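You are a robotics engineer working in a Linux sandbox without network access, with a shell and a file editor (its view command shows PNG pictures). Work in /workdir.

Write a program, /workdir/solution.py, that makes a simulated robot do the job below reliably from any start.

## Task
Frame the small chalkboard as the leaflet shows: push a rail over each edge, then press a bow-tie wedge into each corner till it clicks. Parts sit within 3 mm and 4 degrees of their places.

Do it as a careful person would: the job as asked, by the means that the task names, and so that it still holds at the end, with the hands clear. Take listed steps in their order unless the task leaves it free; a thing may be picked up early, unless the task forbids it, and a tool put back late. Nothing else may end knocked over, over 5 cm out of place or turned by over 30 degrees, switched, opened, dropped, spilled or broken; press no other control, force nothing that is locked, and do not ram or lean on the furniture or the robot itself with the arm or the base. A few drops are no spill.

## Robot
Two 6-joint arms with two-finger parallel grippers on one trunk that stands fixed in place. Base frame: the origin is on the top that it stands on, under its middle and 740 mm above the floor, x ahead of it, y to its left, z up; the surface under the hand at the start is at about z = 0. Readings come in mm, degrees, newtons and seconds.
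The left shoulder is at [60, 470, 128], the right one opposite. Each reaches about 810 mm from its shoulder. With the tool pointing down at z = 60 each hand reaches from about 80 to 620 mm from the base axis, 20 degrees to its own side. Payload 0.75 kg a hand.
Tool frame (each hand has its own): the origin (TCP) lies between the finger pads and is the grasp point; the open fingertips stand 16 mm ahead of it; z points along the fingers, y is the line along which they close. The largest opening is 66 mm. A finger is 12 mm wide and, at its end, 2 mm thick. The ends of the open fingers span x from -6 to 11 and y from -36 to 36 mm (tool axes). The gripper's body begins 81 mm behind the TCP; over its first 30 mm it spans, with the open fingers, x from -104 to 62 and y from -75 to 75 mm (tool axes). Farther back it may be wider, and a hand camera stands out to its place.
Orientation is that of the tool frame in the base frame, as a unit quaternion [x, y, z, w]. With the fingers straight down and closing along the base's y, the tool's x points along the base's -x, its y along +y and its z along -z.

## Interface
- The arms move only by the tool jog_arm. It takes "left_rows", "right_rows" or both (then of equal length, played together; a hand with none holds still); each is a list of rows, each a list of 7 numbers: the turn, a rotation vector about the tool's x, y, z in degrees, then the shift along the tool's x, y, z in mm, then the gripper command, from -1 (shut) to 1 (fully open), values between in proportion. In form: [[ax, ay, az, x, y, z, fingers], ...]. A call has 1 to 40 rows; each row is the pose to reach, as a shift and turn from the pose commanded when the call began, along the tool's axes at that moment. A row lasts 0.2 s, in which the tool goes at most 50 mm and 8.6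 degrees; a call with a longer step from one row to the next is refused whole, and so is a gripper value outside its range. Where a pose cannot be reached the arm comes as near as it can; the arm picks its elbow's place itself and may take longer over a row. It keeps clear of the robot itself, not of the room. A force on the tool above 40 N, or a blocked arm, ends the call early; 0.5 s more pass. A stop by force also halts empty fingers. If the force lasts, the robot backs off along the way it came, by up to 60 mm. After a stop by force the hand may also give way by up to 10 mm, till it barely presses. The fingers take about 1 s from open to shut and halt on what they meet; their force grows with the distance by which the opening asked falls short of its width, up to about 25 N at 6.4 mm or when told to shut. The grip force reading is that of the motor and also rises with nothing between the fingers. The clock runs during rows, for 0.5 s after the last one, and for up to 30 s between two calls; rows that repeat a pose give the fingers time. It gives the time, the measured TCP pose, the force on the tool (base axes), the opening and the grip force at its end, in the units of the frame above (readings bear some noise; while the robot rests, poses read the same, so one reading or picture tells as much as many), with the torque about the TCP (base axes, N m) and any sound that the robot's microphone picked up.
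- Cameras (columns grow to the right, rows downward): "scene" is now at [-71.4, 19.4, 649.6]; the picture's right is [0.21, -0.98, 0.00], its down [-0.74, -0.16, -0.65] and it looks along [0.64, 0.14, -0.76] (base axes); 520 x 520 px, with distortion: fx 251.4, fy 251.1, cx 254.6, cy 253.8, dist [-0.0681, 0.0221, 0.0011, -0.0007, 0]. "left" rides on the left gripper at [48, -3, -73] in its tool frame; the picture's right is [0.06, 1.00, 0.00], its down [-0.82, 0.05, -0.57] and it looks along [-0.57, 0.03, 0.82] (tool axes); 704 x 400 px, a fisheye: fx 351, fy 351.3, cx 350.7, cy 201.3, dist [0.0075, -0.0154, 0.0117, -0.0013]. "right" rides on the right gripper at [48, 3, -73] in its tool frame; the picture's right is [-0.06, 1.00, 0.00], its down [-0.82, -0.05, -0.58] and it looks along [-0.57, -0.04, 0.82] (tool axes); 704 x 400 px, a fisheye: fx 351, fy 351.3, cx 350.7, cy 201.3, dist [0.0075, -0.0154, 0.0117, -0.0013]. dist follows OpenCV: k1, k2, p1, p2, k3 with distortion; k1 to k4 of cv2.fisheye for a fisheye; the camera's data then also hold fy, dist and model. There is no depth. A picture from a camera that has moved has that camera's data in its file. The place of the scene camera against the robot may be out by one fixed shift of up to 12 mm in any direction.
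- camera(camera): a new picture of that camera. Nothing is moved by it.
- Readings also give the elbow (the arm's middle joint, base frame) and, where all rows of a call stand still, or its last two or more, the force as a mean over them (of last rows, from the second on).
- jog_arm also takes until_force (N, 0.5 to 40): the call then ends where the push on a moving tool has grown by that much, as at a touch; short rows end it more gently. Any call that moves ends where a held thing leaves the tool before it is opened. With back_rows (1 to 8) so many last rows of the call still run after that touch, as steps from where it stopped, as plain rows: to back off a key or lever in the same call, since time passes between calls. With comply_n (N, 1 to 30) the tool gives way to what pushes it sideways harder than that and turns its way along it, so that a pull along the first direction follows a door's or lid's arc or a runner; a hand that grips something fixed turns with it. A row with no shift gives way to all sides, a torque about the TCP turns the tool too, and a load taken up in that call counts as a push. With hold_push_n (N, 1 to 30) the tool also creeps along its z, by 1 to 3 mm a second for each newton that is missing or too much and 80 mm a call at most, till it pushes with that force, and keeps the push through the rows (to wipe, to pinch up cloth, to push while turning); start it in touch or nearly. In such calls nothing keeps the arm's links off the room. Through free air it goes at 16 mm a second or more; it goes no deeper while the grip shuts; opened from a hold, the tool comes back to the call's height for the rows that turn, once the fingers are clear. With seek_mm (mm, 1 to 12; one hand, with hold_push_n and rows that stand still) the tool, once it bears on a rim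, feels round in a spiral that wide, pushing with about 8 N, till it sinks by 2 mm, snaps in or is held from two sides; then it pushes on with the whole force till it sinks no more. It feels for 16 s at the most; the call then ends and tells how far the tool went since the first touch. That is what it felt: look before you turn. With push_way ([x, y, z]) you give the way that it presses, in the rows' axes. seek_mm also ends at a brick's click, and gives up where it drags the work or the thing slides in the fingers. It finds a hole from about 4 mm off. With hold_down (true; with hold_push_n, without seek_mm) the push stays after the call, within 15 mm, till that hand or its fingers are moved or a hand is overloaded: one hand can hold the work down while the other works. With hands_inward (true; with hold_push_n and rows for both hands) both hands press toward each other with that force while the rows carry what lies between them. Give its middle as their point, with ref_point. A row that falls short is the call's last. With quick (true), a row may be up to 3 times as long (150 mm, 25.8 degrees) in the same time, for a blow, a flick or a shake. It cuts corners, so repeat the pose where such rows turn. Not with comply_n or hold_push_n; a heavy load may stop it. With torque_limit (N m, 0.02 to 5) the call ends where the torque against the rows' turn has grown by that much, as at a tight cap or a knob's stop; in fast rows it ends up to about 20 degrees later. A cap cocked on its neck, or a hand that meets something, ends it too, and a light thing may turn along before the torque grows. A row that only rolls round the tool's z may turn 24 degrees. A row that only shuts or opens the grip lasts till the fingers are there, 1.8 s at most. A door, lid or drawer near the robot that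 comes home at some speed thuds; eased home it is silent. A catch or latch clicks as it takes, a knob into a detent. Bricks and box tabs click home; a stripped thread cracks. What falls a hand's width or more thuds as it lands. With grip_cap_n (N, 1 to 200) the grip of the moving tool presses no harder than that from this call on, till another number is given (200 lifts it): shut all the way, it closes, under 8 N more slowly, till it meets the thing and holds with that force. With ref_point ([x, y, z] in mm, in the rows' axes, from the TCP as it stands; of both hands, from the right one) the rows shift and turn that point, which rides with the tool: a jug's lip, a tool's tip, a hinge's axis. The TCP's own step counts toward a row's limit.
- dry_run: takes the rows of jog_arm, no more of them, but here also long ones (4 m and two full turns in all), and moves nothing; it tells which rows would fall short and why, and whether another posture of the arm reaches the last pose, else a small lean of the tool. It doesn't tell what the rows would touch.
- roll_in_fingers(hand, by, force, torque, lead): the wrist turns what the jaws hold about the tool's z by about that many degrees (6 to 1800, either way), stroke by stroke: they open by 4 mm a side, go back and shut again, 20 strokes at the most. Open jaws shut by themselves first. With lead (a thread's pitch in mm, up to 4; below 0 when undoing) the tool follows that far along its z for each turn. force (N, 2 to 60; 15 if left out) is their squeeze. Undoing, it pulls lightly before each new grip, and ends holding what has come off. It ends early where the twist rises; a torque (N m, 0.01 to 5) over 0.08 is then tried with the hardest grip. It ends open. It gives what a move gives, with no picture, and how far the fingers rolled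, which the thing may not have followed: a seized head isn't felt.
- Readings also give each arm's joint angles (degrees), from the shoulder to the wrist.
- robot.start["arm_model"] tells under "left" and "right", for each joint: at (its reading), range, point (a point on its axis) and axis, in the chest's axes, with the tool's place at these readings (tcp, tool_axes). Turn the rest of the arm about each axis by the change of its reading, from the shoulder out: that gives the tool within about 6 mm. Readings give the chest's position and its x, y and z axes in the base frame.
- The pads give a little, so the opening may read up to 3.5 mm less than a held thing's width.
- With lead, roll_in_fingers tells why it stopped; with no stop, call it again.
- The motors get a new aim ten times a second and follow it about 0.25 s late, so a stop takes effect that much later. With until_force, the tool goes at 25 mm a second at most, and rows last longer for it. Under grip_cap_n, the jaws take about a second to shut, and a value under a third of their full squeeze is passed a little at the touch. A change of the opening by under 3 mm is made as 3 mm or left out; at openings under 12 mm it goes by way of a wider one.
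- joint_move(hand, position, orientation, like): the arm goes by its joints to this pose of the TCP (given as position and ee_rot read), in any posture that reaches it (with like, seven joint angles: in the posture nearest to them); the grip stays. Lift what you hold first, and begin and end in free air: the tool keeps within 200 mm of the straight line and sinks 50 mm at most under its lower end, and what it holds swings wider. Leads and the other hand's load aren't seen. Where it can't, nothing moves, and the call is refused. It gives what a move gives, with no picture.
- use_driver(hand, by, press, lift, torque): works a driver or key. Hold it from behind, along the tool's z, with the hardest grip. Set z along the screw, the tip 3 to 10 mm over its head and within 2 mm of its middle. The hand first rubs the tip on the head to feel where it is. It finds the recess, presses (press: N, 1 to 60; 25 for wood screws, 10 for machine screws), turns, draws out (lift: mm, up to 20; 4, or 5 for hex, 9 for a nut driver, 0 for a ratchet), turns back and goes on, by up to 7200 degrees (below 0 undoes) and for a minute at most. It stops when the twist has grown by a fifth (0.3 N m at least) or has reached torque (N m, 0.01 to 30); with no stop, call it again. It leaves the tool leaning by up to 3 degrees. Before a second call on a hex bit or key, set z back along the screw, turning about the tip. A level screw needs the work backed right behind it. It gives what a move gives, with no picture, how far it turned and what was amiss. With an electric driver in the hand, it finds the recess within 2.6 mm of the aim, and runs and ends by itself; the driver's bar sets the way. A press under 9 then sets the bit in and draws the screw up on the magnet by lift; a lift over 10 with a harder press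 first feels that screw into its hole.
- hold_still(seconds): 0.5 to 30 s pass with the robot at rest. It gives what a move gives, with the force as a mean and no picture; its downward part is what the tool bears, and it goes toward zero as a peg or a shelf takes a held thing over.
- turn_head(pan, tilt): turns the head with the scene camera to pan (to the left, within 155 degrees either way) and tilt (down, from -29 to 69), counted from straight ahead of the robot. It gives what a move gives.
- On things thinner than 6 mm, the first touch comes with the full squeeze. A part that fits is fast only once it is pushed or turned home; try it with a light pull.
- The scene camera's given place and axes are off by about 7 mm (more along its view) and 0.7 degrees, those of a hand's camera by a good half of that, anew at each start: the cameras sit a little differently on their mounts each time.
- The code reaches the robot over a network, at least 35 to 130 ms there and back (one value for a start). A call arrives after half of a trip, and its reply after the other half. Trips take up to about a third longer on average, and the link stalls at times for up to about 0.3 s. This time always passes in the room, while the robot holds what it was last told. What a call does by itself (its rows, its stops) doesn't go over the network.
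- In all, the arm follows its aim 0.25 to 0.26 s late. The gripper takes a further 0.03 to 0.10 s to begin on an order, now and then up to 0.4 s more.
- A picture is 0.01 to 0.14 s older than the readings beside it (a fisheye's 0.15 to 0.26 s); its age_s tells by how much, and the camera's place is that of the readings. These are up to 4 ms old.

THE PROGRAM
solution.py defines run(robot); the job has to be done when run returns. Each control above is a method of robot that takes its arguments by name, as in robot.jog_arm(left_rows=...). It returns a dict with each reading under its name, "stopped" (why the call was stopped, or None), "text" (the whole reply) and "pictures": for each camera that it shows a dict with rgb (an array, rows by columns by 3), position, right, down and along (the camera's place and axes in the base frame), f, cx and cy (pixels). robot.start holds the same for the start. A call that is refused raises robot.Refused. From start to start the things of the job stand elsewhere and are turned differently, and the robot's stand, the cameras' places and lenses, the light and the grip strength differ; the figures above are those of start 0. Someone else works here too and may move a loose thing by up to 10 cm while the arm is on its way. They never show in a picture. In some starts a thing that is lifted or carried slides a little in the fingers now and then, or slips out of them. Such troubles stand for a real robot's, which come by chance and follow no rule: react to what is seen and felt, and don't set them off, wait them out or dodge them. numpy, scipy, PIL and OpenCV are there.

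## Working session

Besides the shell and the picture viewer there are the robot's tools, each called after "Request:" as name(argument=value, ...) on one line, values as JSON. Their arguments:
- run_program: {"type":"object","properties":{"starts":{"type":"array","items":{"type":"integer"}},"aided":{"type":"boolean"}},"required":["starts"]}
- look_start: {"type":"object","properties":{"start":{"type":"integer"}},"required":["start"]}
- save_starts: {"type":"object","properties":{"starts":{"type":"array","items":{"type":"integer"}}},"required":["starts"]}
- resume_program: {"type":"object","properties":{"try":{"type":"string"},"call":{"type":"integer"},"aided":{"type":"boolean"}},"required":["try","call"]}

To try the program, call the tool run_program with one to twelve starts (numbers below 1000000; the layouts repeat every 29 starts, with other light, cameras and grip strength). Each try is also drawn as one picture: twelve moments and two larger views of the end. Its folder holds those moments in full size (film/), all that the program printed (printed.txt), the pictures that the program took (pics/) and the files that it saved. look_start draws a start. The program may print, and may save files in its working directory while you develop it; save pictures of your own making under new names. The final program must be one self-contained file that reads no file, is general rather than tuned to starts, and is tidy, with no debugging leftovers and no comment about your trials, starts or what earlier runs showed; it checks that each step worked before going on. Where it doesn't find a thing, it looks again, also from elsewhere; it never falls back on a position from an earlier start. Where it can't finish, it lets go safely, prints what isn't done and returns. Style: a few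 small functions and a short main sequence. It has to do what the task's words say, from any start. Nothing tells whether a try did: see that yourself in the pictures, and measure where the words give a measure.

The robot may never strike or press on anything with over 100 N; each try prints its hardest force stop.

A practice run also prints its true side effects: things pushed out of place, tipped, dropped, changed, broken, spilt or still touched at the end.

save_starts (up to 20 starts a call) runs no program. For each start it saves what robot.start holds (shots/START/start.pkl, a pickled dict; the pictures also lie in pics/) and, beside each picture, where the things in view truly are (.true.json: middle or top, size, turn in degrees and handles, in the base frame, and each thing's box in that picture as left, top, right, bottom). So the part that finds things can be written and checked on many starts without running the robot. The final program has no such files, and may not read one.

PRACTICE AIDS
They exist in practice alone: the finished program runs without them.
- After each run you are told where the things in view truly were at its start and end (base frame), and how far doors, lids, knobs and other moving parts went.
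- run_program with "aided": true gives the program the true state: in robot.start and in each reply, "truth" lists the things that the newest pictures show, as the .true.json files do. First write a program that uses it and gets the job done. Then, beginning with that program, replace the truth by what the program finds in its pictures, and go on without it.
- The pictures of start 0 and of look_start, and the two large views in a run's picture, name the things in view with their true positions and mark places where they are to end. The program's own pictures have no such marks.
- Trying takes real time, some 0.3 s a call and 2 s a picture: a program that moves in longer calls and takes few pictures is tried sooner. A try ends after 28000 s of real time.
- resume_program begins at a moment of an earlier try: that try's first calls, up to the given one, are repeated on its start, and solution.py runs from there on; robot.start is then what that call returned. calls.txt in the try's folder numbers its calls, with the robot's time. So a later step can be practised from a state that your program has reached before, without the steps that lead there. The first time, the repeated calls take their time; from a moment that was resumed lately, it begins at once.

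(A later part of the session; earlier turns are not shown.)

```bash
cd /workdir; wc -l src/*.py; cat build.sh; cat src/a_geometry.py src/b_shapes.py
```

```text
  102 src/a_geometry.py
   85 src/b_shapes.py
  177 src/c_pictures.py
  183 src/d_world.py
  257 src/e_arm.py
  134 src/f_finding.py
  226 src/g_handling.py
  137 src/h_fallen.py
  177 src/i_job.py
   45 src/j_main.py
 1523 total
#!/bin/bash
cd /workdir; cat src/[a-y]_*.py "$@" > solution.py; python -m py_compile solution.py && wc -l solution.py
python dev/lint.py
"""Frames the chalkboard: four rails over its edges, then a wedge into each corner.

The head camera finds the parts. Each hand camera calibrates its arm on the board and
measures every part again before and after it is touched. The left hand assembles; the
right hand only brings over what the left cannot reach. Units: mm, degrees, newtons.
"""
import contextlib
import copy
import itertools

import cv2
import numpy as np
from scipy.linalg import block_diag
from scipy.ndimage import distance_transform_edt, gaussian_filter1d, map_coordinates
from scipy.spatial import ConvexHull
from scipy.spatial.transform import Rotation


class Trouble(Exception):
    """A step did not work."""


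# ---------------------------------------------------------------- geometry

def turn(vector):
    return cv2.Rodrigues(np.radians(np.asarray(vector, float)))[0]


def rotvec(R):
    return Rotation.from_matrix(R).as_rotvec(degrees=True)


def rx(a):
    return turn([a, 0, 0])


def ry(a):
    return turn([0, a, 0])


def rz(a):
    return turn([0, 0, a])


def wrap(a, period=360):
    return (a + period / 2) % period - period / 2


def bearing(v):
    return np.degrees(np.arctan2(v[1], v[0]))


def norm(v):
    return np.linalg.norm(v, axis=-1)


def on_mat(pose, z=0.0):
    """The point at height z over a pose (x, y, yaw)."""
    return np.array([pose[0], pose[1], z])


def shifted(pose, x, y, yaw=0.0):
    """The pose that lies at (x, y, yaw) as seen from the given one."""
    return pose + rz(pose[2]) @ [x, y, yaw]


def relative(pose, to):
    x, y, yaw = rz(-to[2]) @ (pose - to)
    return np.array([x, y, wrap(yaw)])


UP = np.array([0.0, 0.0, 1.0])
DOWN = np.diag([-1.0, 1.0, -1.0])
SHOULDER = np.array([60.0, 470.0, 128.0])
UPPER_ARM = np.array([59.55, 0.0, 300.04])
FOREARM, HAND = 300.0, 199.75
FLANGE = ry(-90) @ DOWN


def forward(side, q):
    """Tool position and axes at the joint angles q; side is 1 (left) or -1."""
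    base = rz(-side * q[0])
    fore = base @ ry(q[1] + q[2] - 90)
    R = fore @ rx(-side * q[3]) @ ry(q[4]) @ rx(-side * q[5]) @ FLANGE
    wrist = SHOULDER * [1, side, 1] + base @ ry(q[1]) @ UPPER_ARM + FOREARM * fore[:, 0]
    return wrist + HAND * R[:, 2], R


def inverse(side, p, R):
    """Joint angles for a tool pose; beyond its reach the arm is stretched out."""
    d = p - HAND * R[:, 2] - SHOULDER * [1, side, 1]
    upper = norm(UPPER_ARM)
    span = min(norm(d), upper + FOREARM - 1e-6)
    crank = np.arctan2(UPPER_ARM[0], UPPER_ARM[2])
    lift = np.arccos((upper**2 + span**2 - FOREARM**2) / (2 * upper * span))
    bend = np.arccos((upper**2 + FOREARM**2 - span**2) / (2 * upper * FOREARM))
    q2, q3 = np.degrees([np.arctan2(norm(d[:2]), d[2]) - lift - crank, np.pi - bend + crank])
    M = (rz(bearing(d)) @ ry(q2 + q3 - 90)).T @ R @ FLANGE.T
    return np.array([-side * bearing(d), q2, q3, -side * bearing([-M[2, 0], M[1, 0]]),
                     np.degrees(np.arccos(M[0, 0])), -side * bearing([M[0, 2], M[0, 1]])])


# ---------------------------------------------------------------- shapes

class Shape:
    """Points along the edges of a thing made of convex pieces (which may join at x = 0)."""

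    def __init__(self, material, pieces, spacing, footprint=None, rims=()):
        self.material, self.footprint, self.pieces = material, footprint, np.array(pieces)
        self.middle = UP * self.pieces[..., 2].max() / 2
        self.hull = np.unique(ConvexHull(np.vstack(pieces)).equations.round(4), axis=0)
        edges = []
        for corners in map(np.array, pieces):
            hull = ConvexHull(corners)
            faces = hull.equations[:, :3]
            for i, k in itertools.product(range(len(faces)), range(3)):
                j = hull.neighbors[i, k]
                a, b = corners[np.delete(hull.simplices[i], k)]
                if j > i and faces[i] @ faces[j] < 0.9999 and (a[0] or b[0]):
                    edges.append((a, b, faces[i], faces[j], False))
        for rim in map(np.array, rims):
            for a, b in zip(rim, rim[1:]):
                inward = rim.mean(0) - (a + b) / 2
                edges.append((a, b, UP, inward / norm(inward) - UP, True))
        rows = []
        for a, b, *rest in edges:
            n = max(1, int(norm(b - a) / (1 if rest[-1] else spacing)))
            rows += [(a + (b - a) * (k + 0.5) / n, (b - a) / norm(b - a), *rest) for k in range(n)]
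        self.points, self.along, self.face, self.next_face, self.is_rim = map(np.array, zip(*rows))

    def only(self, kept):
        """The same shape with just some of its points."""
        shape = copy.copy(self)
        for name in 'points', 'along', 'face', 'next_face', 'is_rim':
            setattr(shape, name, getattr(self, name)[kept])
        return shape

    def outline(self, eye):
        """Which of the points lie on a contour as seen from eye."""
        sight = eye - self.points
        return self.is_rim | ((sight * self.face).sum(1) * (sight * self.next_face).sum(1) < 0)

    def distance(self, points):
        """About how far points in the shape's frame are outside it."""
        return (points @ self.hull[:, :3].T + self.hull[:, 3]).max(-1)

    def hides(self, points, eye):
        """Which of the points are behind the shape or right beside it, as seen from eye."""
        rate = (eye - points) @ self.hull[:, :3].T + 1e-9
        crossing = (1.5 - points @ self.hull[:, :3].T - self.hull[:, 3]) / rate
        return np.where(rate < 0, crossing, 0).max(1).clip(0) < np.where(rate > 0, crossing, 1).min(1)


def pocket_rim(end):
    """Rim of the half socket in the mitre at one end (1 or -1) of a rail."""
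    corners = [(5.25, 0), (9.2, 14.2), (-9.2, 14.2), (-5.25, 0)]
    return [[end * x, y, 22] for x, y, _ in (shifted(np.array([90, 2, 135]), *c) for c in corners)]


def wedge_half(end):
    """Corners of one half of a wedge, which is chamfered above and below."""
    return [[end * x, sign * (4.97 + x * 0.29 - inset), z] for z, inset in ((0, 1.4), (1.4, 0), (12.7, 0), (14, 1.3))
            for x in (0, 14.05 - inset) for sign in (-1, 1)]


def finger_tip(sign, width):
    """Corners of the last 30 mm of a finger, in the tool frame."""
    return [[x, sign * (width / 2 + y), z]
            for xs, ys, z in [((9.1, -0.8), (-0.56, 1.06), 16), ((14.4, -14.1), (3.56, 16.5), -14)]
            for x in xs for y in ys]


RAIL_PROFILE = [(-18, 0), (18, 0), (18, 19.8), (15.8, 22), (-15.8, 22), (-18, 19.8)]
BOARD = Shape('slate', [list(itertools.product((-80, 80), (-80, 80), (6, 10)))], 5,
              [(-80, -80), (80, -80), (80, 80), (-80, 80)])
RAIL = Shape('brown', [[(end * (92 - y), y, z) for end in (-1, 1) for y, z in RAIL_PROFILE]], 4,
             [(-110, -18), (110, -18), (74, 18), (-74, 18)], [pocket_rim(1), pocket_rim(-1)])
POCKETS = [RAIL.only(RAIL.is_rim & (end * RAIL.points[:, 0] > 0)) for end in (1, -1)]
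WEDGE = Shape('walnut', [wedge_half(1), wedge_half(-1)], 1.5,
              [(-14, -9), (0, -5), (14, -9), (14, 9), (0, 5), (-14, 9)])
FINGERS = Shape('dark', [finger_tip(sign, 66) for sign in (-1, 1)], 2)
TIP = np.array([4.0, 0.0, 17.9])
HAND_POINTS = np.array([(x, sign * y, z) for sign in (-1, 1) for x, y, z in [
    (4, 27, 10), (-14, 37, -14), (14, 37, -14), (-28, 43, -60), (28, 43, -60), (-25, 75, -81), (25, 75, -81),
    (62, 10, -73), (-65, 35, -100), (-104, 35, -105), (-104, 35, -145), (45, 45, -200), (-45, 45, -200)]])
```

```bash
cd /workdir; cat src/c_pictures.py src/d_world.py
```

```text
# ---------------------------------------------------------------- pictures

def above(value, limit, softness):
    return 0.5 + 0.5 * np.tanh((value - limit) / (2 * softness))


def sample(image, uv):
    uv = uv.astype(np.float32)
    return cv2.remap(image, uv[..., 0], uv[..., 1], cv2.INTER_LINEAR, borderValue=np.nan)


class Picture:
    """A picture with its lens and a map (0 to 1) for each material."""

    def __init__(self, data):
        self.data = data
        self.R = np.array([data['right'], data['down'], data['along']], float).T
        self.R = Rotation.from_matrix(self.R).as_matrix()
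        self.p = np.array(data['position'], float)
        self.rgb = cv2.GaussianBlur(data['rgb'].astype(np.float32), (0, 0), 0.7) + 4
        r, g, b = np.log(self.rgb).transpose(2, 0, 1)
        green = (r - g < -0.08) & (b < g) & (g > 3.8)
        if green.sum() < 500:
            green[:] = True
        red, blue, light = (v - np.median(v[green]) for v in (r - g, b - g, g))
        brown = above(red, 0.25, 0.035)
        self.maps = {
            'light': light,
            'mat': above(-red, -0.09, 0.02),
            'dark': above(-light, 0.3, 0.06),
            'brown': brown,
            'wood': brown * above(-blue, 0.17, 0.03),
            'walnut': above(red - blue, 0.17, 0.03) * above(blue, -0.22, 0.03) * above(-light, 0.25, 0.07),
            'slate': above(red, 0.08, 0.02) * above(blue, 0.03, 0.03) * above(-light, 0.25, 0.06)}

    def pixels(self, X):
        """Pixels of points given in the camera's frame."""
        d, k = self.data, self.data['dist']
        x, y, z = np.moveaxis(X, -1, 0)
        if d['model'] == 'fisheye':
            r = np.hypot(x, y) + 1e-9
            t = np.arctan2(r, z)
            gain = t * np.polyval([*k[::-1], 1], t * t) / r
            u, v = x * gain, y * gain
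        else:
            x, y = x / np.maximum(z, 1), y / np.maximum(z, 1)
            r2 = x * x + y * y
            gain = np.polyval([k[4], k[1], k[0], 1], r2)
            u = x * gain + 2 * k[2] * x * y + k[3] * (r2 + 2 * x * x)
            v = y * gain + 2 * k[3] * x * y + k[2] * (r2 + 2 * y * y)
        return np.stack([u * d['f'] + d['cx'], v * d['fy'] + d['cy']], -1)

    def hide(self, points, margin):
        """Marks the hull of points (camera's frame) as not seen."""
        hull = cv2.convexHull(np.int32(np.round(self.pixels(points))))
        for image in self.maps.values():
            cv2.fillConvexPoly(image, hull, np.nan)
            cv2.polylines(image, [hull], True, np.nan, 2 * margin)

    def from_above(self, material, grid, z):
        """A material's map over a grid of places at height z; NaN where it is not seen."""
        points = np.dstack([grid, np.full(grid.shape[:2], z)])
        return sample(self.maps[material], self.pixels((points - self.p) @ self.R))

    def edges(self, shape, R, t, others, reach):
        """Finds the contour of a shape at (R, t), among others, within reach pixels.

        Gives the points found, their pixels and normals, and the points that could have been seen."""
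        X = shape.points @ R.T + t
        i = shape.outline(-R.T @ t) & (~shape.is_rim | (reach <= 6))
        for other, M, origin in others:
            # An edge does not show in front of a thing of its own colour either.
            depth = np.where(shape.is_rim | (other is not shape), 1, 3)[:, None]
            i &= ~other.hides((X * depth - origin) @ M, -origin @ M)
        i = np.flatnonzero(i)
        if not len(i):
            return i, np.zeros((0, 2)), np.zeros((0, 2)), i
        X = X[i]
        uv = self.pixels(X)
        normal = (self.pixels(X + 0.1 * shape.along[i] @ R.T) - uv)[:, ::-1] * [1, -1]
        outward = self.pixels(X + 0.1 * (shape.face + shape.next_face)[i] @ R.T) - uv
        normal *= (np.sign((normal * outward).sum(1)) / (norm(normal) + 1e-9))[:, None]
        s = np.arange(-reach - 3, reach + 3.1, 0.5)
        lines = uv[:, None] + normal[:, None] * s[:, None]
        profile = np.where(shape.is_rim[i, None], 2 * sample(self.maps['light'], lines),
                           sample(self.maps[shape.material], lines))
        drop = -7.5 * gaussian_filter1d(profile, 2.5, order=1, mode='nearest', truncate=2.4)
        in_view = i[np.isfinite(drop[:, len(s) // 2])]
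        colours = np.nan_to_num(sample(self.rgb, lines))
        slope = norm(gaussian_filter1d(colours, 1.2, axis=1, order=1, mode='nearest'))
        # A wedge's faces take on the colour of what is near, so right at its contour any contrast counts.
        drop = np.nan_to_num(np.maximum(drop, slope / 13) if shape is WEDGE and reach <= 6 else drop)
        rows, columns = np.arange(len(uv)), np.arange(len(s))
        k = np.argmax(drop * np.exp(-0.5 * (s / reach)**2) * (abs(s) <= reach), 1)
        peak = np.argmax(slope * (abs(columns - k[:, None]) <= 3), 1).clip(1, len(s) - 2)
        a, b, c = (slope[rows, peak + step] for step in (-1, 0, 1))
        found = (drop[rows, k] > 0.3) & (b >= a) & (b >= c)
        offset = s[peak] + 0.25 * (a - c) / np.minimum(a - 2 * b + c, -1e-6)
        return i[found], (uv + normal * offset[:, None])[found], normal[found], in_view


def fit(picture, placed, x0, cov, reach, count=1):
    """Refines the estimate (x0, cov) till the first count of the things placed(x) match the picture.

    A thing is (shape, R, t). Gives the new estimate, the share of their contours that fits, and for
    the first thing that share among its lengthwise edges or among its other ones, whichever is less."""
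    x0, prior = np.append(x0, 0.0), np.linalg.inv(block_diag(cov, 0.25))
    x = x0.copy()
    for reach in [r for r in (36, 24, 16, 10, 6, 4, 3, 2) if r <= reach]:
        things = placed(x[:-1])
        edges = [picture.edges(*things[k], things[:k] + things[k + 1:], reach) for k in range(count)]

        def misses(x):
            return [((picture.pixels(shape.points[i] @ R.T + t) - uv) * normal).sum(1) + x[-1]
                    for (shape, R, t), (i, uv, normal, _) in zip(placed(x[:-1]), edges)]

        miss = np.concatenate(misses(x))
        J = np.array([np.concatenate(misses(x + step)) - miss for step in 0.01 * np.eye(len(x))]).T / 0.01
        scale, start = max(0.5, reach / 6), x
        for _ in range(8):
            weighted = J.T / (1 + ((miss + J @ (x - start)) / scale)**2) / max(1.25, scale)**2
            information = prior + weighted @ J
            x = start + np.linalg.solve(information, prior @ (x0 - start) - weighted @ miss)
    fitting, in_view = [e[0][abs(miss) < 1.2] for miss, e in zip(misses(x), edges)], [e[3] for e in edges]
    lengthwise = abs(things[0][0].along[:, 0]) > 0.9
    share = sum(map(len, fitting)) / max(sum(map(len, in_view)), 20)
    least = min(kind[fitting[0]].sum() / max(kind[in_view[0]].sum(), 8) for kind in (lengthwise, ~lengthwise))
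    return x[:-1], np.linalg.inv(information)[:-1, :-1], share, least


def grid_around(centre, radius, cell):
    steps = np.arange(-(radius // cell), radius // cell + 1) * cell
    return np.stack(np.meshgrid(centre[0] + steps, centre[1] + steps), -1)


def stencil(shape, yaw, cell, grow=0.0):
    """Top view of a shape, grown by some mm, as a small map."""
    half = int((norm(np.array(shape.footprint)).max() + 14) / cell)
    image = np.zeros((8 * half + 4, 8 * half + 4), np.float32)
    corners = np.int32((np.array(shape.footprint) @ rz(yaw)[:2, :2].T * 4 / cell + 4 * half + 1.5) * 16)
    cv2.fillPoly(image, [corners], 1, shift=4)
    if grow:
        cv2.polylines(image, [corners], True, 1, int(8 * grow / cell), shift=4)
    return cv2.resize(image, None, fx=0.25, fy=0.25, interpolation=cv2.INTER_AREA)


def search(picture, shape, centre, radius, others=(), yaws=None, cell=2.0):
    """Yields (score, pose) of a shape's matches within radius of centre, the best first."""
    material, heights, period, step = {BOARD: ('slate', [10], 90, 3), RAIL: ('brown', [1, 11, 20], 360, 3),
                                       WEDGE: ('walnut', [3, 12], 180, 12)}[shape]
    grid = grid_around(centre, radius + norm(np.array(shape.footprint)).max() + 14, cell)
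    solid = np.min([picture.from_above(material, grid, z) for z in heights], 0)
    bare = np.max([picture.from_above('mat', grid, z) for z in heights], 0) if shape is WEDGE else 1 - solid
    solid, bare = np.nan_to_num(solid - 0.5), np.nan_to_num(bare - 0.5)
    best, best_yaw = np.full(solid.shape, -1.0), np.zeros(solid.shape)
    for yaw in np.arange(*(yaws or (0, period)), step):
        inside = stencil(shape, yaw, cell)
        ring = stencil(shape, yaw, cell, 9) - inside
        score = cv2.filter2D(solid, -1, inside / inside.sum()) + cv2.filter2D(bare, -1, ring / ring.sum())
        best_yaw[score > best] = yaw
        best = np.maximum(best, score)
    best[(norm(grid - centre[:2]) > radius) | (grid[..., 0] < 50)] = -1
    for part in others:
        best[covered(grid, part.shape, part.pose, 6)] = -1
    while True:
        at = np.unravel_index(best.argmax(), best.shape)
        pose = np.append(grid[at], best_yaw[at])
        yield best[at], pose
        best[covered(grid, shape, pose, 16)] = -1


def covered(points, shape, pose, margin):
    """Which of the points (x, y) lie within a margin of the box round a shape."""
    local = (points[..., :2] - pose[:2]) @ rz(pose[2])[:2, :2]
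    return (abs(local) <= np.max(np.abs(shape.footprint), 0) + margin).all(-1)


# ---------------------------------------------------------------- what is known

class World:
    """One joint estimate of the robot's errors and of the parts' poses, and what else stands about."""

    def __init__(self, robot):
        self.robot, self.x, self.cov = robot, np.zeros(0), np.zeros((0, 0))
        self.board, self.parts, self.rails, self.wedges = None, [], {}, {}
        self.room, self.stray, self.clicks = None, None, 0
        self.left, self.right, self.head = Arm(self, 'left'), Arm(self, 'right'), Head(self)

    def add(self, sigmas):
        self.x = np.append(self.x, np.zeros(len(sigmas)))
        self.cov = block_diag(self.cov, np.diag(np.square(sigmas)))
        return slice(len(self.x) - len(sigmas), len(self.x))

    def frame(self):
        return [self.board, *self.rails.values()]

    def loose(self, shape=None):
        placed = self.frame() + list(self.wedges.values())
        return [part for part in self.parts if part not in placed and shape in (None, part.shape)]

    def others(self, part):
        return [other for other in self.parts if other is not part]

    def allow_shift(self, sigma):
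        for part in self.frame():
            part.put(part.pose, sigma)

    def home(self, edge, out=0.0):
        """The pose of the rail of an edge, or that many mm short of it."""
        return shifted(shifted(self.board.pose, 0, 0, edge), 0, -92 - out)

    def centre_board(self):
        """Once its edges are hidden in the rails, the board is where they are."""
        offs = [relative(shifted(rail.pose, 0, 92, -edge), self.board.pose) for edge, rail in self.rails.items()]
        if (np.ptp(offs, axis=0) < [7, 7, 3]).all():
            self.board.put(shifted(self.board.pose, *np.median(offs, 0)), 0.5)

    def meeting(self, corner):
        """The two rails of a corner, which is named after the edge that it follows."""
        return self.rails[corner], self.rails[(corner + 90) % 360]

    def pockets(self, corner):
        """The wedge's pose in a corner by each of its two rails."""
        return [shifted(rail.pose, 90 * end, 2, 45 * end) for rail, end in zip(self.meeting(corner), (1, -1))]

    def socket(self, corner):
        one, other = self.pockets(corner)
        return shifted(one, *relative(other, one) / 2)


class Part:
    """A thing that lies flat at height z, with its pose (x, y, yaw) kept in the world's estimate."""

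    def __init__(self, world, shape, pose):
        self.world, self.shape, self.slot = world, shape, world.add(np.zeros(3))
        self.z, self.missed = 0.0, False
        self.put(pose, 6)

    @property
    def pose(self):
        return self.world.x[self.slot].copy()

    def put(self, pose, sigma):
        """The part may have moved: it is now about at pose."""
        world = self.world
        world.x[self.slot] = pose
        world.cov[self.slot, self.slot] += np.diag([1, 1, 9 if self.shape is WEDGE else 0.5]) * sigma**2
        if self not in world.parts:
            world.parts.append(self)

    def points(self, pose=None):
        pose = self.pose if pose is None else pose
        return self.shape.points @ rz(pose[2]).T + on_mat(pose, self.z)

    def distance(self, points):
        return self.shape.distance((points - on_mat(self.pose, self.z)) @ rz(self.pose[2]))


def misfit(part, goal):
    """About how far the ends of a rail, or the board's corners, are from where they belong."""
    return norm(relative(part.pose, goal) * [1, 1, 1.6])


class Room:
    """The free space round all that is neither mat nor part, from one picture of the head camera."""
    CELL, LEVEL = 5.0, 10.0

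    def __init__(self, picture, parts):
        self.grid = grid_around((340, 130), 700, self.CELL)
        levels = np.arange(0, 300, self.LEVEL)
        standing = np.ones(self.grid.shape[:2], bool)
        for part in parts:
            standing &= ~covered(self.grid, part.shape, part.pose, 12)
        height = np.zeros(standing.shape)
        for z in levels:
            standing &= picture.from_above('mat', self.grid, z) < 0.2
            height += self.LEVEL * standing
        height[height < 25] = 0
        # The tall things are leaflets, which lean back from their foot.
        behind_foot = np.zeros(height.shape)
        for k in range(1, height.shape[1]):
            behind_foot[:, k] = (behind_foot[:, k - 1] + self.CELL) * (height[:, k] > 0)
        beyond_mat = (height[:, abs(self.grid[0, :, 0] - 420) < 220] > 200).mean(1) > 0.9
        height = np.where(height > 200, np.minimum(height, 2 * behind_foot), height)
        # What stands on the next table keeps back from its edge.
        height[beyond_mat] = np.minimum(height, 0.8 * self.CELL * distance_transform_edt(height))[beyond_mat]
        self.free = self.CELL * np.array([distance_transform_edt(height <= z) - distance_transform_edt(height > z)
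                                          for z in levels - self.LEVEL * (levels > 0)], np.float32)

    def clearance(self, points):
        """Level distance from each point to the nearest obstacle of its height."""
        cells = (points - on_mat(self.grid[0, 0])) / [self.CELL, self.CELL, self.LEVEL]
        return map_coordinates(self.free, np.moveaxis(cells, -1, 0)[[2, 1, 0]], order=1, mode='nearest')


class Eye:
    """A camera whose errors are part of the world's estimate."""
    load = None

    def in_hand(self):
        return [self.load.seen()] if self.load else []

    def measure(self, picture, reach, part=None):
        """Fits the frame, and a part if one is given, to a picture; tells whether they are really there."""
        world, n = self.world, len(self.world.x)
        parts = list(dict.fromkeys([part or world.board] + world.frame()))
        everything = list(dict.fromkeys(parts + world.parts))
        in_hand = self.in_hand()

        def placed(x):
            p, R = self.camera(x)
            p, R = p + x[n:n + 3], turn(x[n + 3:]) @ R
            return [(part.shape, R.T @ rz(x[part.slot][2]), R.T @ (on_mat(x[part.slot], part.z) - p))
                    for part in everything] + in_hand

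        jitter = np.diag(np.square([0.3] * 3 + [0.1] * 3))
        x, cov, share, least = fit(picture, placed, np.append(world.x, np.zeros(6)),
                                   block_diag(world.cov, jitter), reach, len(parts))
        good = least > 0.45 if part else share > 0.5
        if good:
            world.x, world.cov = x[:n].copy(), cov[:n, :n]
        return good

    def measure_socket(self, picture, corner):
        """Measures the frame, and then each half of one socket by its rim alone."""
        rails = self.world.meeting(corner)

        def placed(x):
            p, R = self.camera()
            return [(pocket, R.T @ rz(rail.pose[2]), R.T @ (on_mat(rail.pose[:2] + shift) - p))
                    for pocket, rail, shift in zip(POCKETS, rails, x.reshape(2, 2))] + self.in_hand()

        for sigma, reach in (1.2, 10), (5, 36):
            self.world.allow_shift(sigma)
            self.measure(picture, reach)
            x, _, share, _ = fit(picture, placed, np.zeros(4), np.eye(4), 6, 2)
            if share > 0.65:
                for rail, shift in zip(rails, x.reshape(2, 2)):
                    rail.put(rail.pose + [*shift, 0], 0.3)
                return True
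        return False


class Head(Eye):
    def __init__(self, world):
        self.world, self.slot = world, world.add([9.0] * 3 + [0.7] * 3)
        self.pan = world.robot.start['head pan, tilt'][0]

    def picture(self, pan=0, tilt=55):
        self.world.robot.turn_head(pan=self.pan + pan, tilt=tilt)
        picture = Picture(self.world.robot.camera(camera='scene')['pictures']['scene'])
        self.stated = picture.p, picture.R
        picture.p, picture.R = self.camera()
        return picture

    def camera(self, x=None):
        errors = (self.world.x if x is None else x)[self.slot]
        return self.stated[0] + errors[:3], self.stated[1] @ turn(errors[3:])
```

```bash
cd /workdir; cat src/e_arm.py src/f_finding.py
```

```text
# ---------------------------------------------------------------- arms

def short_steps(poses):
    """The poses after the first, with more put in where a step is too long for one row."""
    for (p0, R0), (p1, R1) in zip(poses, poses[1:]):
        spin = rotvec(R1 @ R0.T)
        n = int(max(norm(p1 - p0) / 48, norm(spin) / 8.3)) + 1
        yield from ((p0 + (p1 - p0) * k, turn(spin * k) @ R0) for k in np.arange(1, n + 1) / n)


class Arm(Eye):
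    """An arm with its camera. Poses are true ones: the readings plus the calibrated errors."""

    def __init__(self, world, name):
        self.world, self.robot, self.name = world, world.robot, name
        self.side = 1 if name == 'left' else -1
        # Errors of the six joints, of the shoulder's place, and of the camera's place and axes.
        self.slot = world.add([2.5] * 6 + [3.0] * 2 + [3.0, 3.0, 7.0] + [0.5] * 3)
        self.grip, self.holding, self.calibrated = 1.0, False, False
        self.read(self.robot.start)
        self.command = self.reading
        picture = Picture(self.robot.start['pictures'][name])
        p, R = self.reading
        self.mount = np.array([47.6, -2.9 * self.side, -73.1]), R.T @ picture.R

    def read(self, reply):
        self.reply = reply
        self.reading = (np.array(reply[self.name + '_position'], float),
                        Rotation.from_quat(reply[self.name + '_ee_rot']).as_matrix())
        self.q = inverse(self.side, *self.reading)
        self.width = reply[self.name + '_gripper_width']
        self.force = np.array(reply[self.name + '_ft_force'], float)
        self.world.clicks += 'snap' in reply.get('text', '')

    def pose_at(self, q, x=None):
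        errors = (self.world.x if x is None else x)[self.slot]
        p, R = forward(self.side, q + errors[:6])
        return p + on_mat(errors[6:]), R

    def pose(self, x=None):
        return self.pose_at(self.q, x)

    def joints(self, p, R):
        """The joint readings at which the tool is truly at this pose."""
        errors = self.world.x[self.slot]
        return inverse(self.side, p - on_mat(errors[6:]), R) - errors[:6]

    def camera_in_hand(self, x=None):
        errors = (self.world.x if x is None else x)[self.slot]
        t, M = self.mount
        return t + M @ errors[8:11], M @ turn(errors[11:])

    def camera(self, x=None):
        (p, R), (t, M) = self.pose(x), self.camera_in_hand(x)
        return p + R @ t, R @ M

    def picture(self, data=None):
        """A picture from the hand with the fingers masked."""
        picture = Picture(data or self.robot.camera(camera=self.name)['pictures'][self.name])
        picture.p, picture.R = self.camera()
        t, M = self.camera_in_hand()
        for sign in (-1, 1):
            h = self.width / 2
            root = [(x, sign * (h + y), z) for x, y, z in
                    [(18, 27, -30), (22, 60, -42), (10, 150, -50), (-40, 150, -50), (-30, 7, -50), (-20, 9, -70)]]
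            picture.hide((np.array(finger_tip(sign, self.width) + root) - t) @ M, 4)
        return picture

    def find_fingers(self, pictures):
        """Calibrates the camera's place on the hand by the open fingertips."""
        world = self.world
        picture = Picture({**pictures[0], 'rgb': np.max([data['rgb'] for data in pictures], 0)})

        def placed(x):
            t, M = self.camera_in_hand(x)
            return [(FINGERS, M.T, M.T @ (x[-3:] - t))]

        x, cov, share, _ = fit(picture, placed, np.append(world.x, np.zeros(3)),
                               block_diag(world.cov, 0.1 * np.eye(3)), 36)
        if share > 0.4:
            world.x, world.cov = x[:-3], cov[:-3, :-3]
        return share > 0.4

    @staticmethod
    def friction(q):
        """How far each joint rests from its command after rising and after falling angles."""
        lever = (ry(q[1]) @ UPPER_ARM)[0] / FOREARM
        return np.array([[-0.1, -0.7 + 0.7 * lever, -0.48, -0.15, -0.22, -0.18],
                         [0.1, 0.9 + 1.3 * lever, 0.44, 0.15, 0.3, 0.22]])

    def rows(self, poses):
        p0, R0 = self.command
        return [[*rotvec(R0.T @ R).tolist(), *(R0.T @ (p - p0)).tolist(), self.grip] for p, R in poses]

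    @property
    def aim(self):
        return inverse(self.side, *self.command)

    def send(self, aims, **options):
        """Commands joint angles as they are; tells whether the arm went through all of them."""
        poses = list(short_steps([self.command] + [forward(self.side, aim) for aim in aims]))
        for k in range(0, len(poses), 40):
            self.read(self.robot.jog_arm(**{self.name + '_rows': self.rows(poses[k:k + 40])}, **options))
            if self.reply['stopped'] or 'out of reach' in self.reply['text']:
                self.command = self.reading
                if 'left the tool' in self.reply['text']:
                    self.holding = False
                    raise Trouble('a part slipped out of the fingers')
                return False
            self.command = poses[k:k + 40][-1]
        return True

    def path(self, goals, step):
        """Joint readings along straight lines through the goals (p, R)."""
        p0, q0, path = self.pose()[0], self.q, []
        for p, R in goals:
            q1 = self.joints(p, R)
            n = int(max(norm(p - p0) / step, abs(q1 - q0).max() * 5 / step)) + 1
            path += [self.joints(p0 + (p - p0) * k, self.pose_at(q0 + (q1 - q0) * k)[1])
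                     for k in np.arange(1, n + 1) / n]
            p0, q0 = p, q1
        return path

    def at_ease(self, q):
        """The command under which the joints stay at q with nothing pulling on them."""
        return q - self.friction(q).mean(0)

    def move(self, *goals, step=25.0, until_force=None):
        """Goes through the goals with each joint's friction allowed for.

        A move in free air ends at ease, and its miss corrects what is taken to be the robot's command."""
        start = last = self.q
        lag, aims = self.q - self.aim, []
        for q in self.path(goals, step):
            needed = np.where(q > last, *self.friction(q))
            moves = abs(q - last) > 0.05 + 0.1 * abs(needed - lag)
            lag, last = np.where(moves, needed, lag), np.where(moves, q, last)
            aims.append(last - lag)
        if until_force:
            self.send(aims + aims[-1:], until_force=until_force)
        elif self.send(aims + 3 * aims[-1:] + [self.at_ease(last)]):
            self.command = forward(self.side, self.aim + 0.4 * np.clip(self.q - last, -1, 1) * (last != start))

    def reach(self, p, R, within):
        """Goes to a pose in free air, and corrects what it misses by."""
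        for _ in range(4):
            self.move((p, R), step=10)
            if norm((self.pose()[0] - p) * [1, 1, 0.4]) < within:
                return
        raise Trouble(f'the {self.name} hand does not get where it is to go')

    def place(self, point, turns=0):
        """Where a point of the hand is, or would be after some turns of the joints."""
        p, R = self.pose_at(self.q + turns)
        return p + R @ point

    def line_up(self, point, target, within):
        """Turns the wrist till bowing the shoulder would take a point of the hand through a target.

        The joints stick in short moves, so each correction takes a run-up and ends at ease."""
        joints = np.eye(6)[[1, 3, 4]]
        for _ in range(10):
            rates = np.array([self.place(point, 0.1 * joint) - self.place(point) for joint in joints]) / 0.1
            turns = np.linalg.solve(rates.T, target - self.place(point))
            off = (abs(turns) * norm(rates) > within) * [0, 1, 1]
            if not off.any():
                return
            aim = self.aim + 0.7 * (turns * off) @ joints
            self.send([aim + k * off @ joints for k in (-1.3, -1.3, -1.3, -0.5, 0.25, 0.25, 0.25, 0.25, 0, 0)])

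    def nudge(self, point, shift):
        """Moves a point of the hand by (x, y, yaw) with the wrist alone, which is finer than the whole arm."""
        def pose(turns=0):
            return np.append(self.place(point, turns)[:2], bearing(self.pose_at(self.q + turns)[1][:, 1]))

        wrist, goal = np.eye(6)[3:], pose() + shift
        rates = np.array([wrap(pose(0.1 * joint) - pose()) for joint in wrist]) / 0.1
        for _ in range(3):
            lead = (self.aim - self.q)[3:]
            turns = np.clip(lead + 0.7 * np.linalg.solve(rates.T, wrap(goal - pose())), -1.5, 1.5) - lead
            self.send(3 * [self.aim + turns @ wrist])

    def bow(self, step, count):
        """Lowers the hand by the shoulder alone, on a line that friction cannot bend. Yields after each step."""
        shoulder = np.eye(6)[1]
        self.send([self.aim + shoulder * (self.q - self.aim - self.friction(self.q)[0])])
        for _ in range(count):
            yield
            if not self.send(3 * [self.aim + step * shoulder]):
                break
        yield

    def stir(self):
        """Circles the wrist a little, so that what bears on a slope slides down it."""
        self.send([self.aim + min(k, 2, 16 - k) / 4 * np.array([0, 0, 0, 0.9 * np.cos(a), np.sin(a), 0])
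                   for k, a in enumerate(np.arange(17) * np.pi / 4)])

    def ease(self):
        self.send(2 * [self.at_ease(self.q)])

    def open_to(self, width):
        self.grip = float(width / 33 - 1)
        self.send(4 * [self.aim])
        self.holding = self.width > width + 5

    def effort(self, p, R):
        """How awkward a pose is: inf out of reach, high near obstacles and near the arm's limits."""
        q = self.joints(p, R)
        if not (q[1] < 67 and 35 < q[2] < 173 and 12 < q[4] < 122 and abs(q[3]) < 85 and abs(q[5]) < 170):
            return np.inf
        points = np.vstack([HAND_POINTS, self.load.points()]) if self.load else HAND_POINTS
        points = p + points @ R.T
        crowding = np.maximum(0, 18 - self.world.room.clearance(points))
        too_low = np.maximum(0, 38 - np.delete(points[:, 2], np.flatnonzero(HAND_POINTS[:, 2] > -50)))
        return (crowding**2).sum() / 18 + too_low.sum() + 0.3 * max(0, 55 - q[2])

    def can_reach(self, p, R):
        """Asks the robot whether the arm would stay clear of itself at a pose."""
        rows = self.rows([forward(self.side, q) for q in self.path([(p, R)], 400)])
        return f'row {len(rows)}' not in self.robot.dry_run(**{self.name + '_rows': rows})['text']

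    def route(self, p, R):
        """Goals that lead to a pose, by way of open space where the hand or its load needs room to turn."""
        p0, R0 = self.pose()
        unavoidable = min(max(self.effort(p0, R0), self.effort(p, R)), 20)

        def goals(stops):
            return list(zip([*stops, p], (R0, R0, R, R)))

        def rated(stops):
            efforts = np.minimum([self.effort(*self.pose_at(q)) for q in self.path(goals(stops), 45)], 999)
            return efforts.sum() + 0.3 * len(efforts), efforts.max() < unavoidable + 3, stops

        open_space, rng = np.array([230.0, 200.0 * self.side, max(p0[2], p[2])]), np.random.default_rng(0)
        best = min((rated(np.array([p0, p0 + k * (open_space - p0), p + j * (open_space - p)]))
                    for k in (0, 0.3, 0.7) for j in (0, 0.3, 0.7)), key=lambda option: option[0])
        for _ in range(300):
            if best[1]:
                break
            stops = best[2] + rng.normal(size=3) * [45, 45, 25] * (rng.random((3, 1)) < 0.6)
            stops[:, 2] = stops[:, 2].clip(min(p0[2], p[2]))
            best = min(best, rated(stops), key=lambda option: option[0])
        return goals(best[2])

    def travel(self, p, R):
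        self.move(*self.route(p, R))
        if norm(self.pose()[0] - p) > 20:
            raise Trouble(f'the {self.name} arm did not get where it was to go')

    def park(self):
        p, R = self.pose()
        goal = np.array([250.0, 480.0, 290.0] if self.side > 0 else [240.0, -380.0, 260.0])
        if norm(p - goal) > 30:
            drawn_back = p - 0.1 * on_mat(p - SHOULDER * [1, self.side, 1])
            self.move((on_mat(p, max(p[2], 55)), R), (on_mat(drawn_back, max(p[2], 170)), R), (goal, DOWN))


# ---------------------------------------------------------------- finding the parts

def tool_axes(yaw, lean):
    """Fingers down and leaning away from the camera's side, which faces the direction yaw."""
    return rz(yaw) @ ry(-lean) @ DOWN


def view(arm, target, yaw, lean, distance):
    """A picture of a point from some distance, or None if the arm cannot get there."""
    R = tool_axes(yaw, lean)
    p = target - R @ (distance * ry(-22) @ UP + arm.mount[0])
    if arm.effort(p, R) < 10 and arm.can_reach(p, R):
        arm.travel(p, R)
        return arm.picture()


def facing(arm, point):
    return bearing(point[:2] - (SHOULDER * [1, arm.side, 1])[:2])


def calibrate(arm):
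    """Finds the arm's errors from its fingertips and from several views of the board."""
    world, good = arm.world, 0
    arm.open_to(66)
    if not arm.find_fingers([world.robot.start['pictures'][arm.name], arm.picture().data]):
        raise Trouble(f'the {arm.name} camera does not show the fingers')
    if arm is world.left:
        views = [(0, 0, 270), (-50, 0, 230), (-110, 0, 230), (-160, 0, 240), (-60, 15, 230), (50, -10, 230)]
    else:
        ahead = facing(arm, world.board.pose)
        views = [(ahead, 30, 380), (ahead - 28, 25, 330), (ahead + 28, 25, 330), (ahead, 10, 300)]
    for yaw, lean, distance in views:
        picture = view(arm, on_mat(world.board.pose, 10), yaw, lean, distance)
        good += bool(picture and arm.measure(picture, 36 if good < 2 else 16))
    if good < 2:
        raise Trouble(f'the {arm.name} camera does not find the board')
    arm.calibrated = True


def use(arm):
    """Gets an arm ready for work, with the other one out of its way."""
    (arm.world.right if arm is arm.world.left else arm.world.left).park()
    if not arm.calibrated:
        calibrate(arm)
    return arm


def find_board(world):
    world.right.park()
    world.left.park()
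    for pan, tilt in HEAD_VIEWS:
        picture = world.head.picture(pan, tilt)
        score, pose = next(search(picture, BOARD, np.array([330, 150]), 400, cell=3))
        if score > 0.55:
            world.board = Part(world, BOARD, [*pose[:2], wrap(pose[2], 90)])
            world.head.measure(picture, 4)
            world.room = Room(picture, [world.board])
            use(world.left)
            return
    raise Trouble('the board was not found')


def pictures_of_mat(world):
    """Pictures from the head and then, for as long as more are asked for, from the hands."""
    for pan, tilt in HEAD_VIEWS:
        yield world.head.picture(pan, tilt)
    for arm, x, y in [(world.left, 350, 100), (world.left, 450, 400), (world.left, 250, 350), (world.left, 320, 600),
                      (world.left, 170, 100), (world.right, 250, -180), (world.right, 470, -170)]:
        target = np.array([x, y, 0.0])
        yield view(use(arm), target, facing(arm, target), 0, 300)


def follow_board(world, picture):
    """Notices if the board has been moved; its rails then count as loose."""
    before = world.board.pose
    score, pose = next(search(picture, BOARD, before, 130, cell=3))
    pose[2] = before[2] + wrap(pose[2] - before[2], 90)
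    if score > 0.55 and misfit(world.board, pose) > 12 + 3 * len(world.rails):
        world.board.put(pose, 6)
        world.rails = {}
        world.head.measure(picture, 4)
        raise Trouble('the board has been moved')


def survey(world):
    """Finds all the loose parts anew."""
    world.right.park()
    world.left.park()
    pictures = filter(None, pictures_of_mat(world))
    overview = next(pictures)
    follow_board(world, overview)
    earlier = world.loose()
    world.parts = [part for part in world.parts if part not in earlier]
    for picture in itertools.chain([overview], pictures):
        for shape, least in (RAIL, 0.55), (WEDGE, 0.15):
            missing = 4 - sum(part.shape is shape for part in world.parts)
            matches = search(picture, shape, np.array([330, 170]), 520, world.parts, cell=3)
            for _, pose in itertools.islice(itertools.takewhile(lambda m: m[0] > least, matches), missing):
                same = [part for part in earlier if part.shape is shape and norm((part.pose - pose)[:2]) < 8]
                if same:
                    world.parts.append(same[0])
                else:
                    Part(world, shape, pose)
        if picture is overview:
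            world.room = Room(picture, world.parts)
        if len(world.parts) == 9:
            return
    raise Trouble('not all parts were found')


def look(arm, part):
    """Measures a part from close by; tells whether it lies as it was thought to."""
    world, picture, before = arm.world, arm.picture(), part.pose
    if not arm.measure(picture, 10, part):
        spin = 12 if part.shape is RAIL else 90
        score, pose = next(search(picture, part.shape, before, 24, world.others(part),
                                  (before[2] - spin, before[2] + spin + 1), 1.5))
        for along in (0, -10, 10):
            part.put(shifted(pose, along, 0), 3)
            if score > 0 and arm.measure(picture, 10, part):
                break
        else:
            part.put(before, 3)
            world.rails = {edge: rail for edge, rail in world.rails.items() if rail is not part}
            if part.missed:
                world.stray = part
            part.missed = True
            raise Trouble('a part is not where it was')
    part.missed = False
    if part is world.stray:
        world.stray = None
    return norm((part.pose - before)[:2]) < 8 and abs(wrap(part.pose[2] - before[2])) < 12
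```

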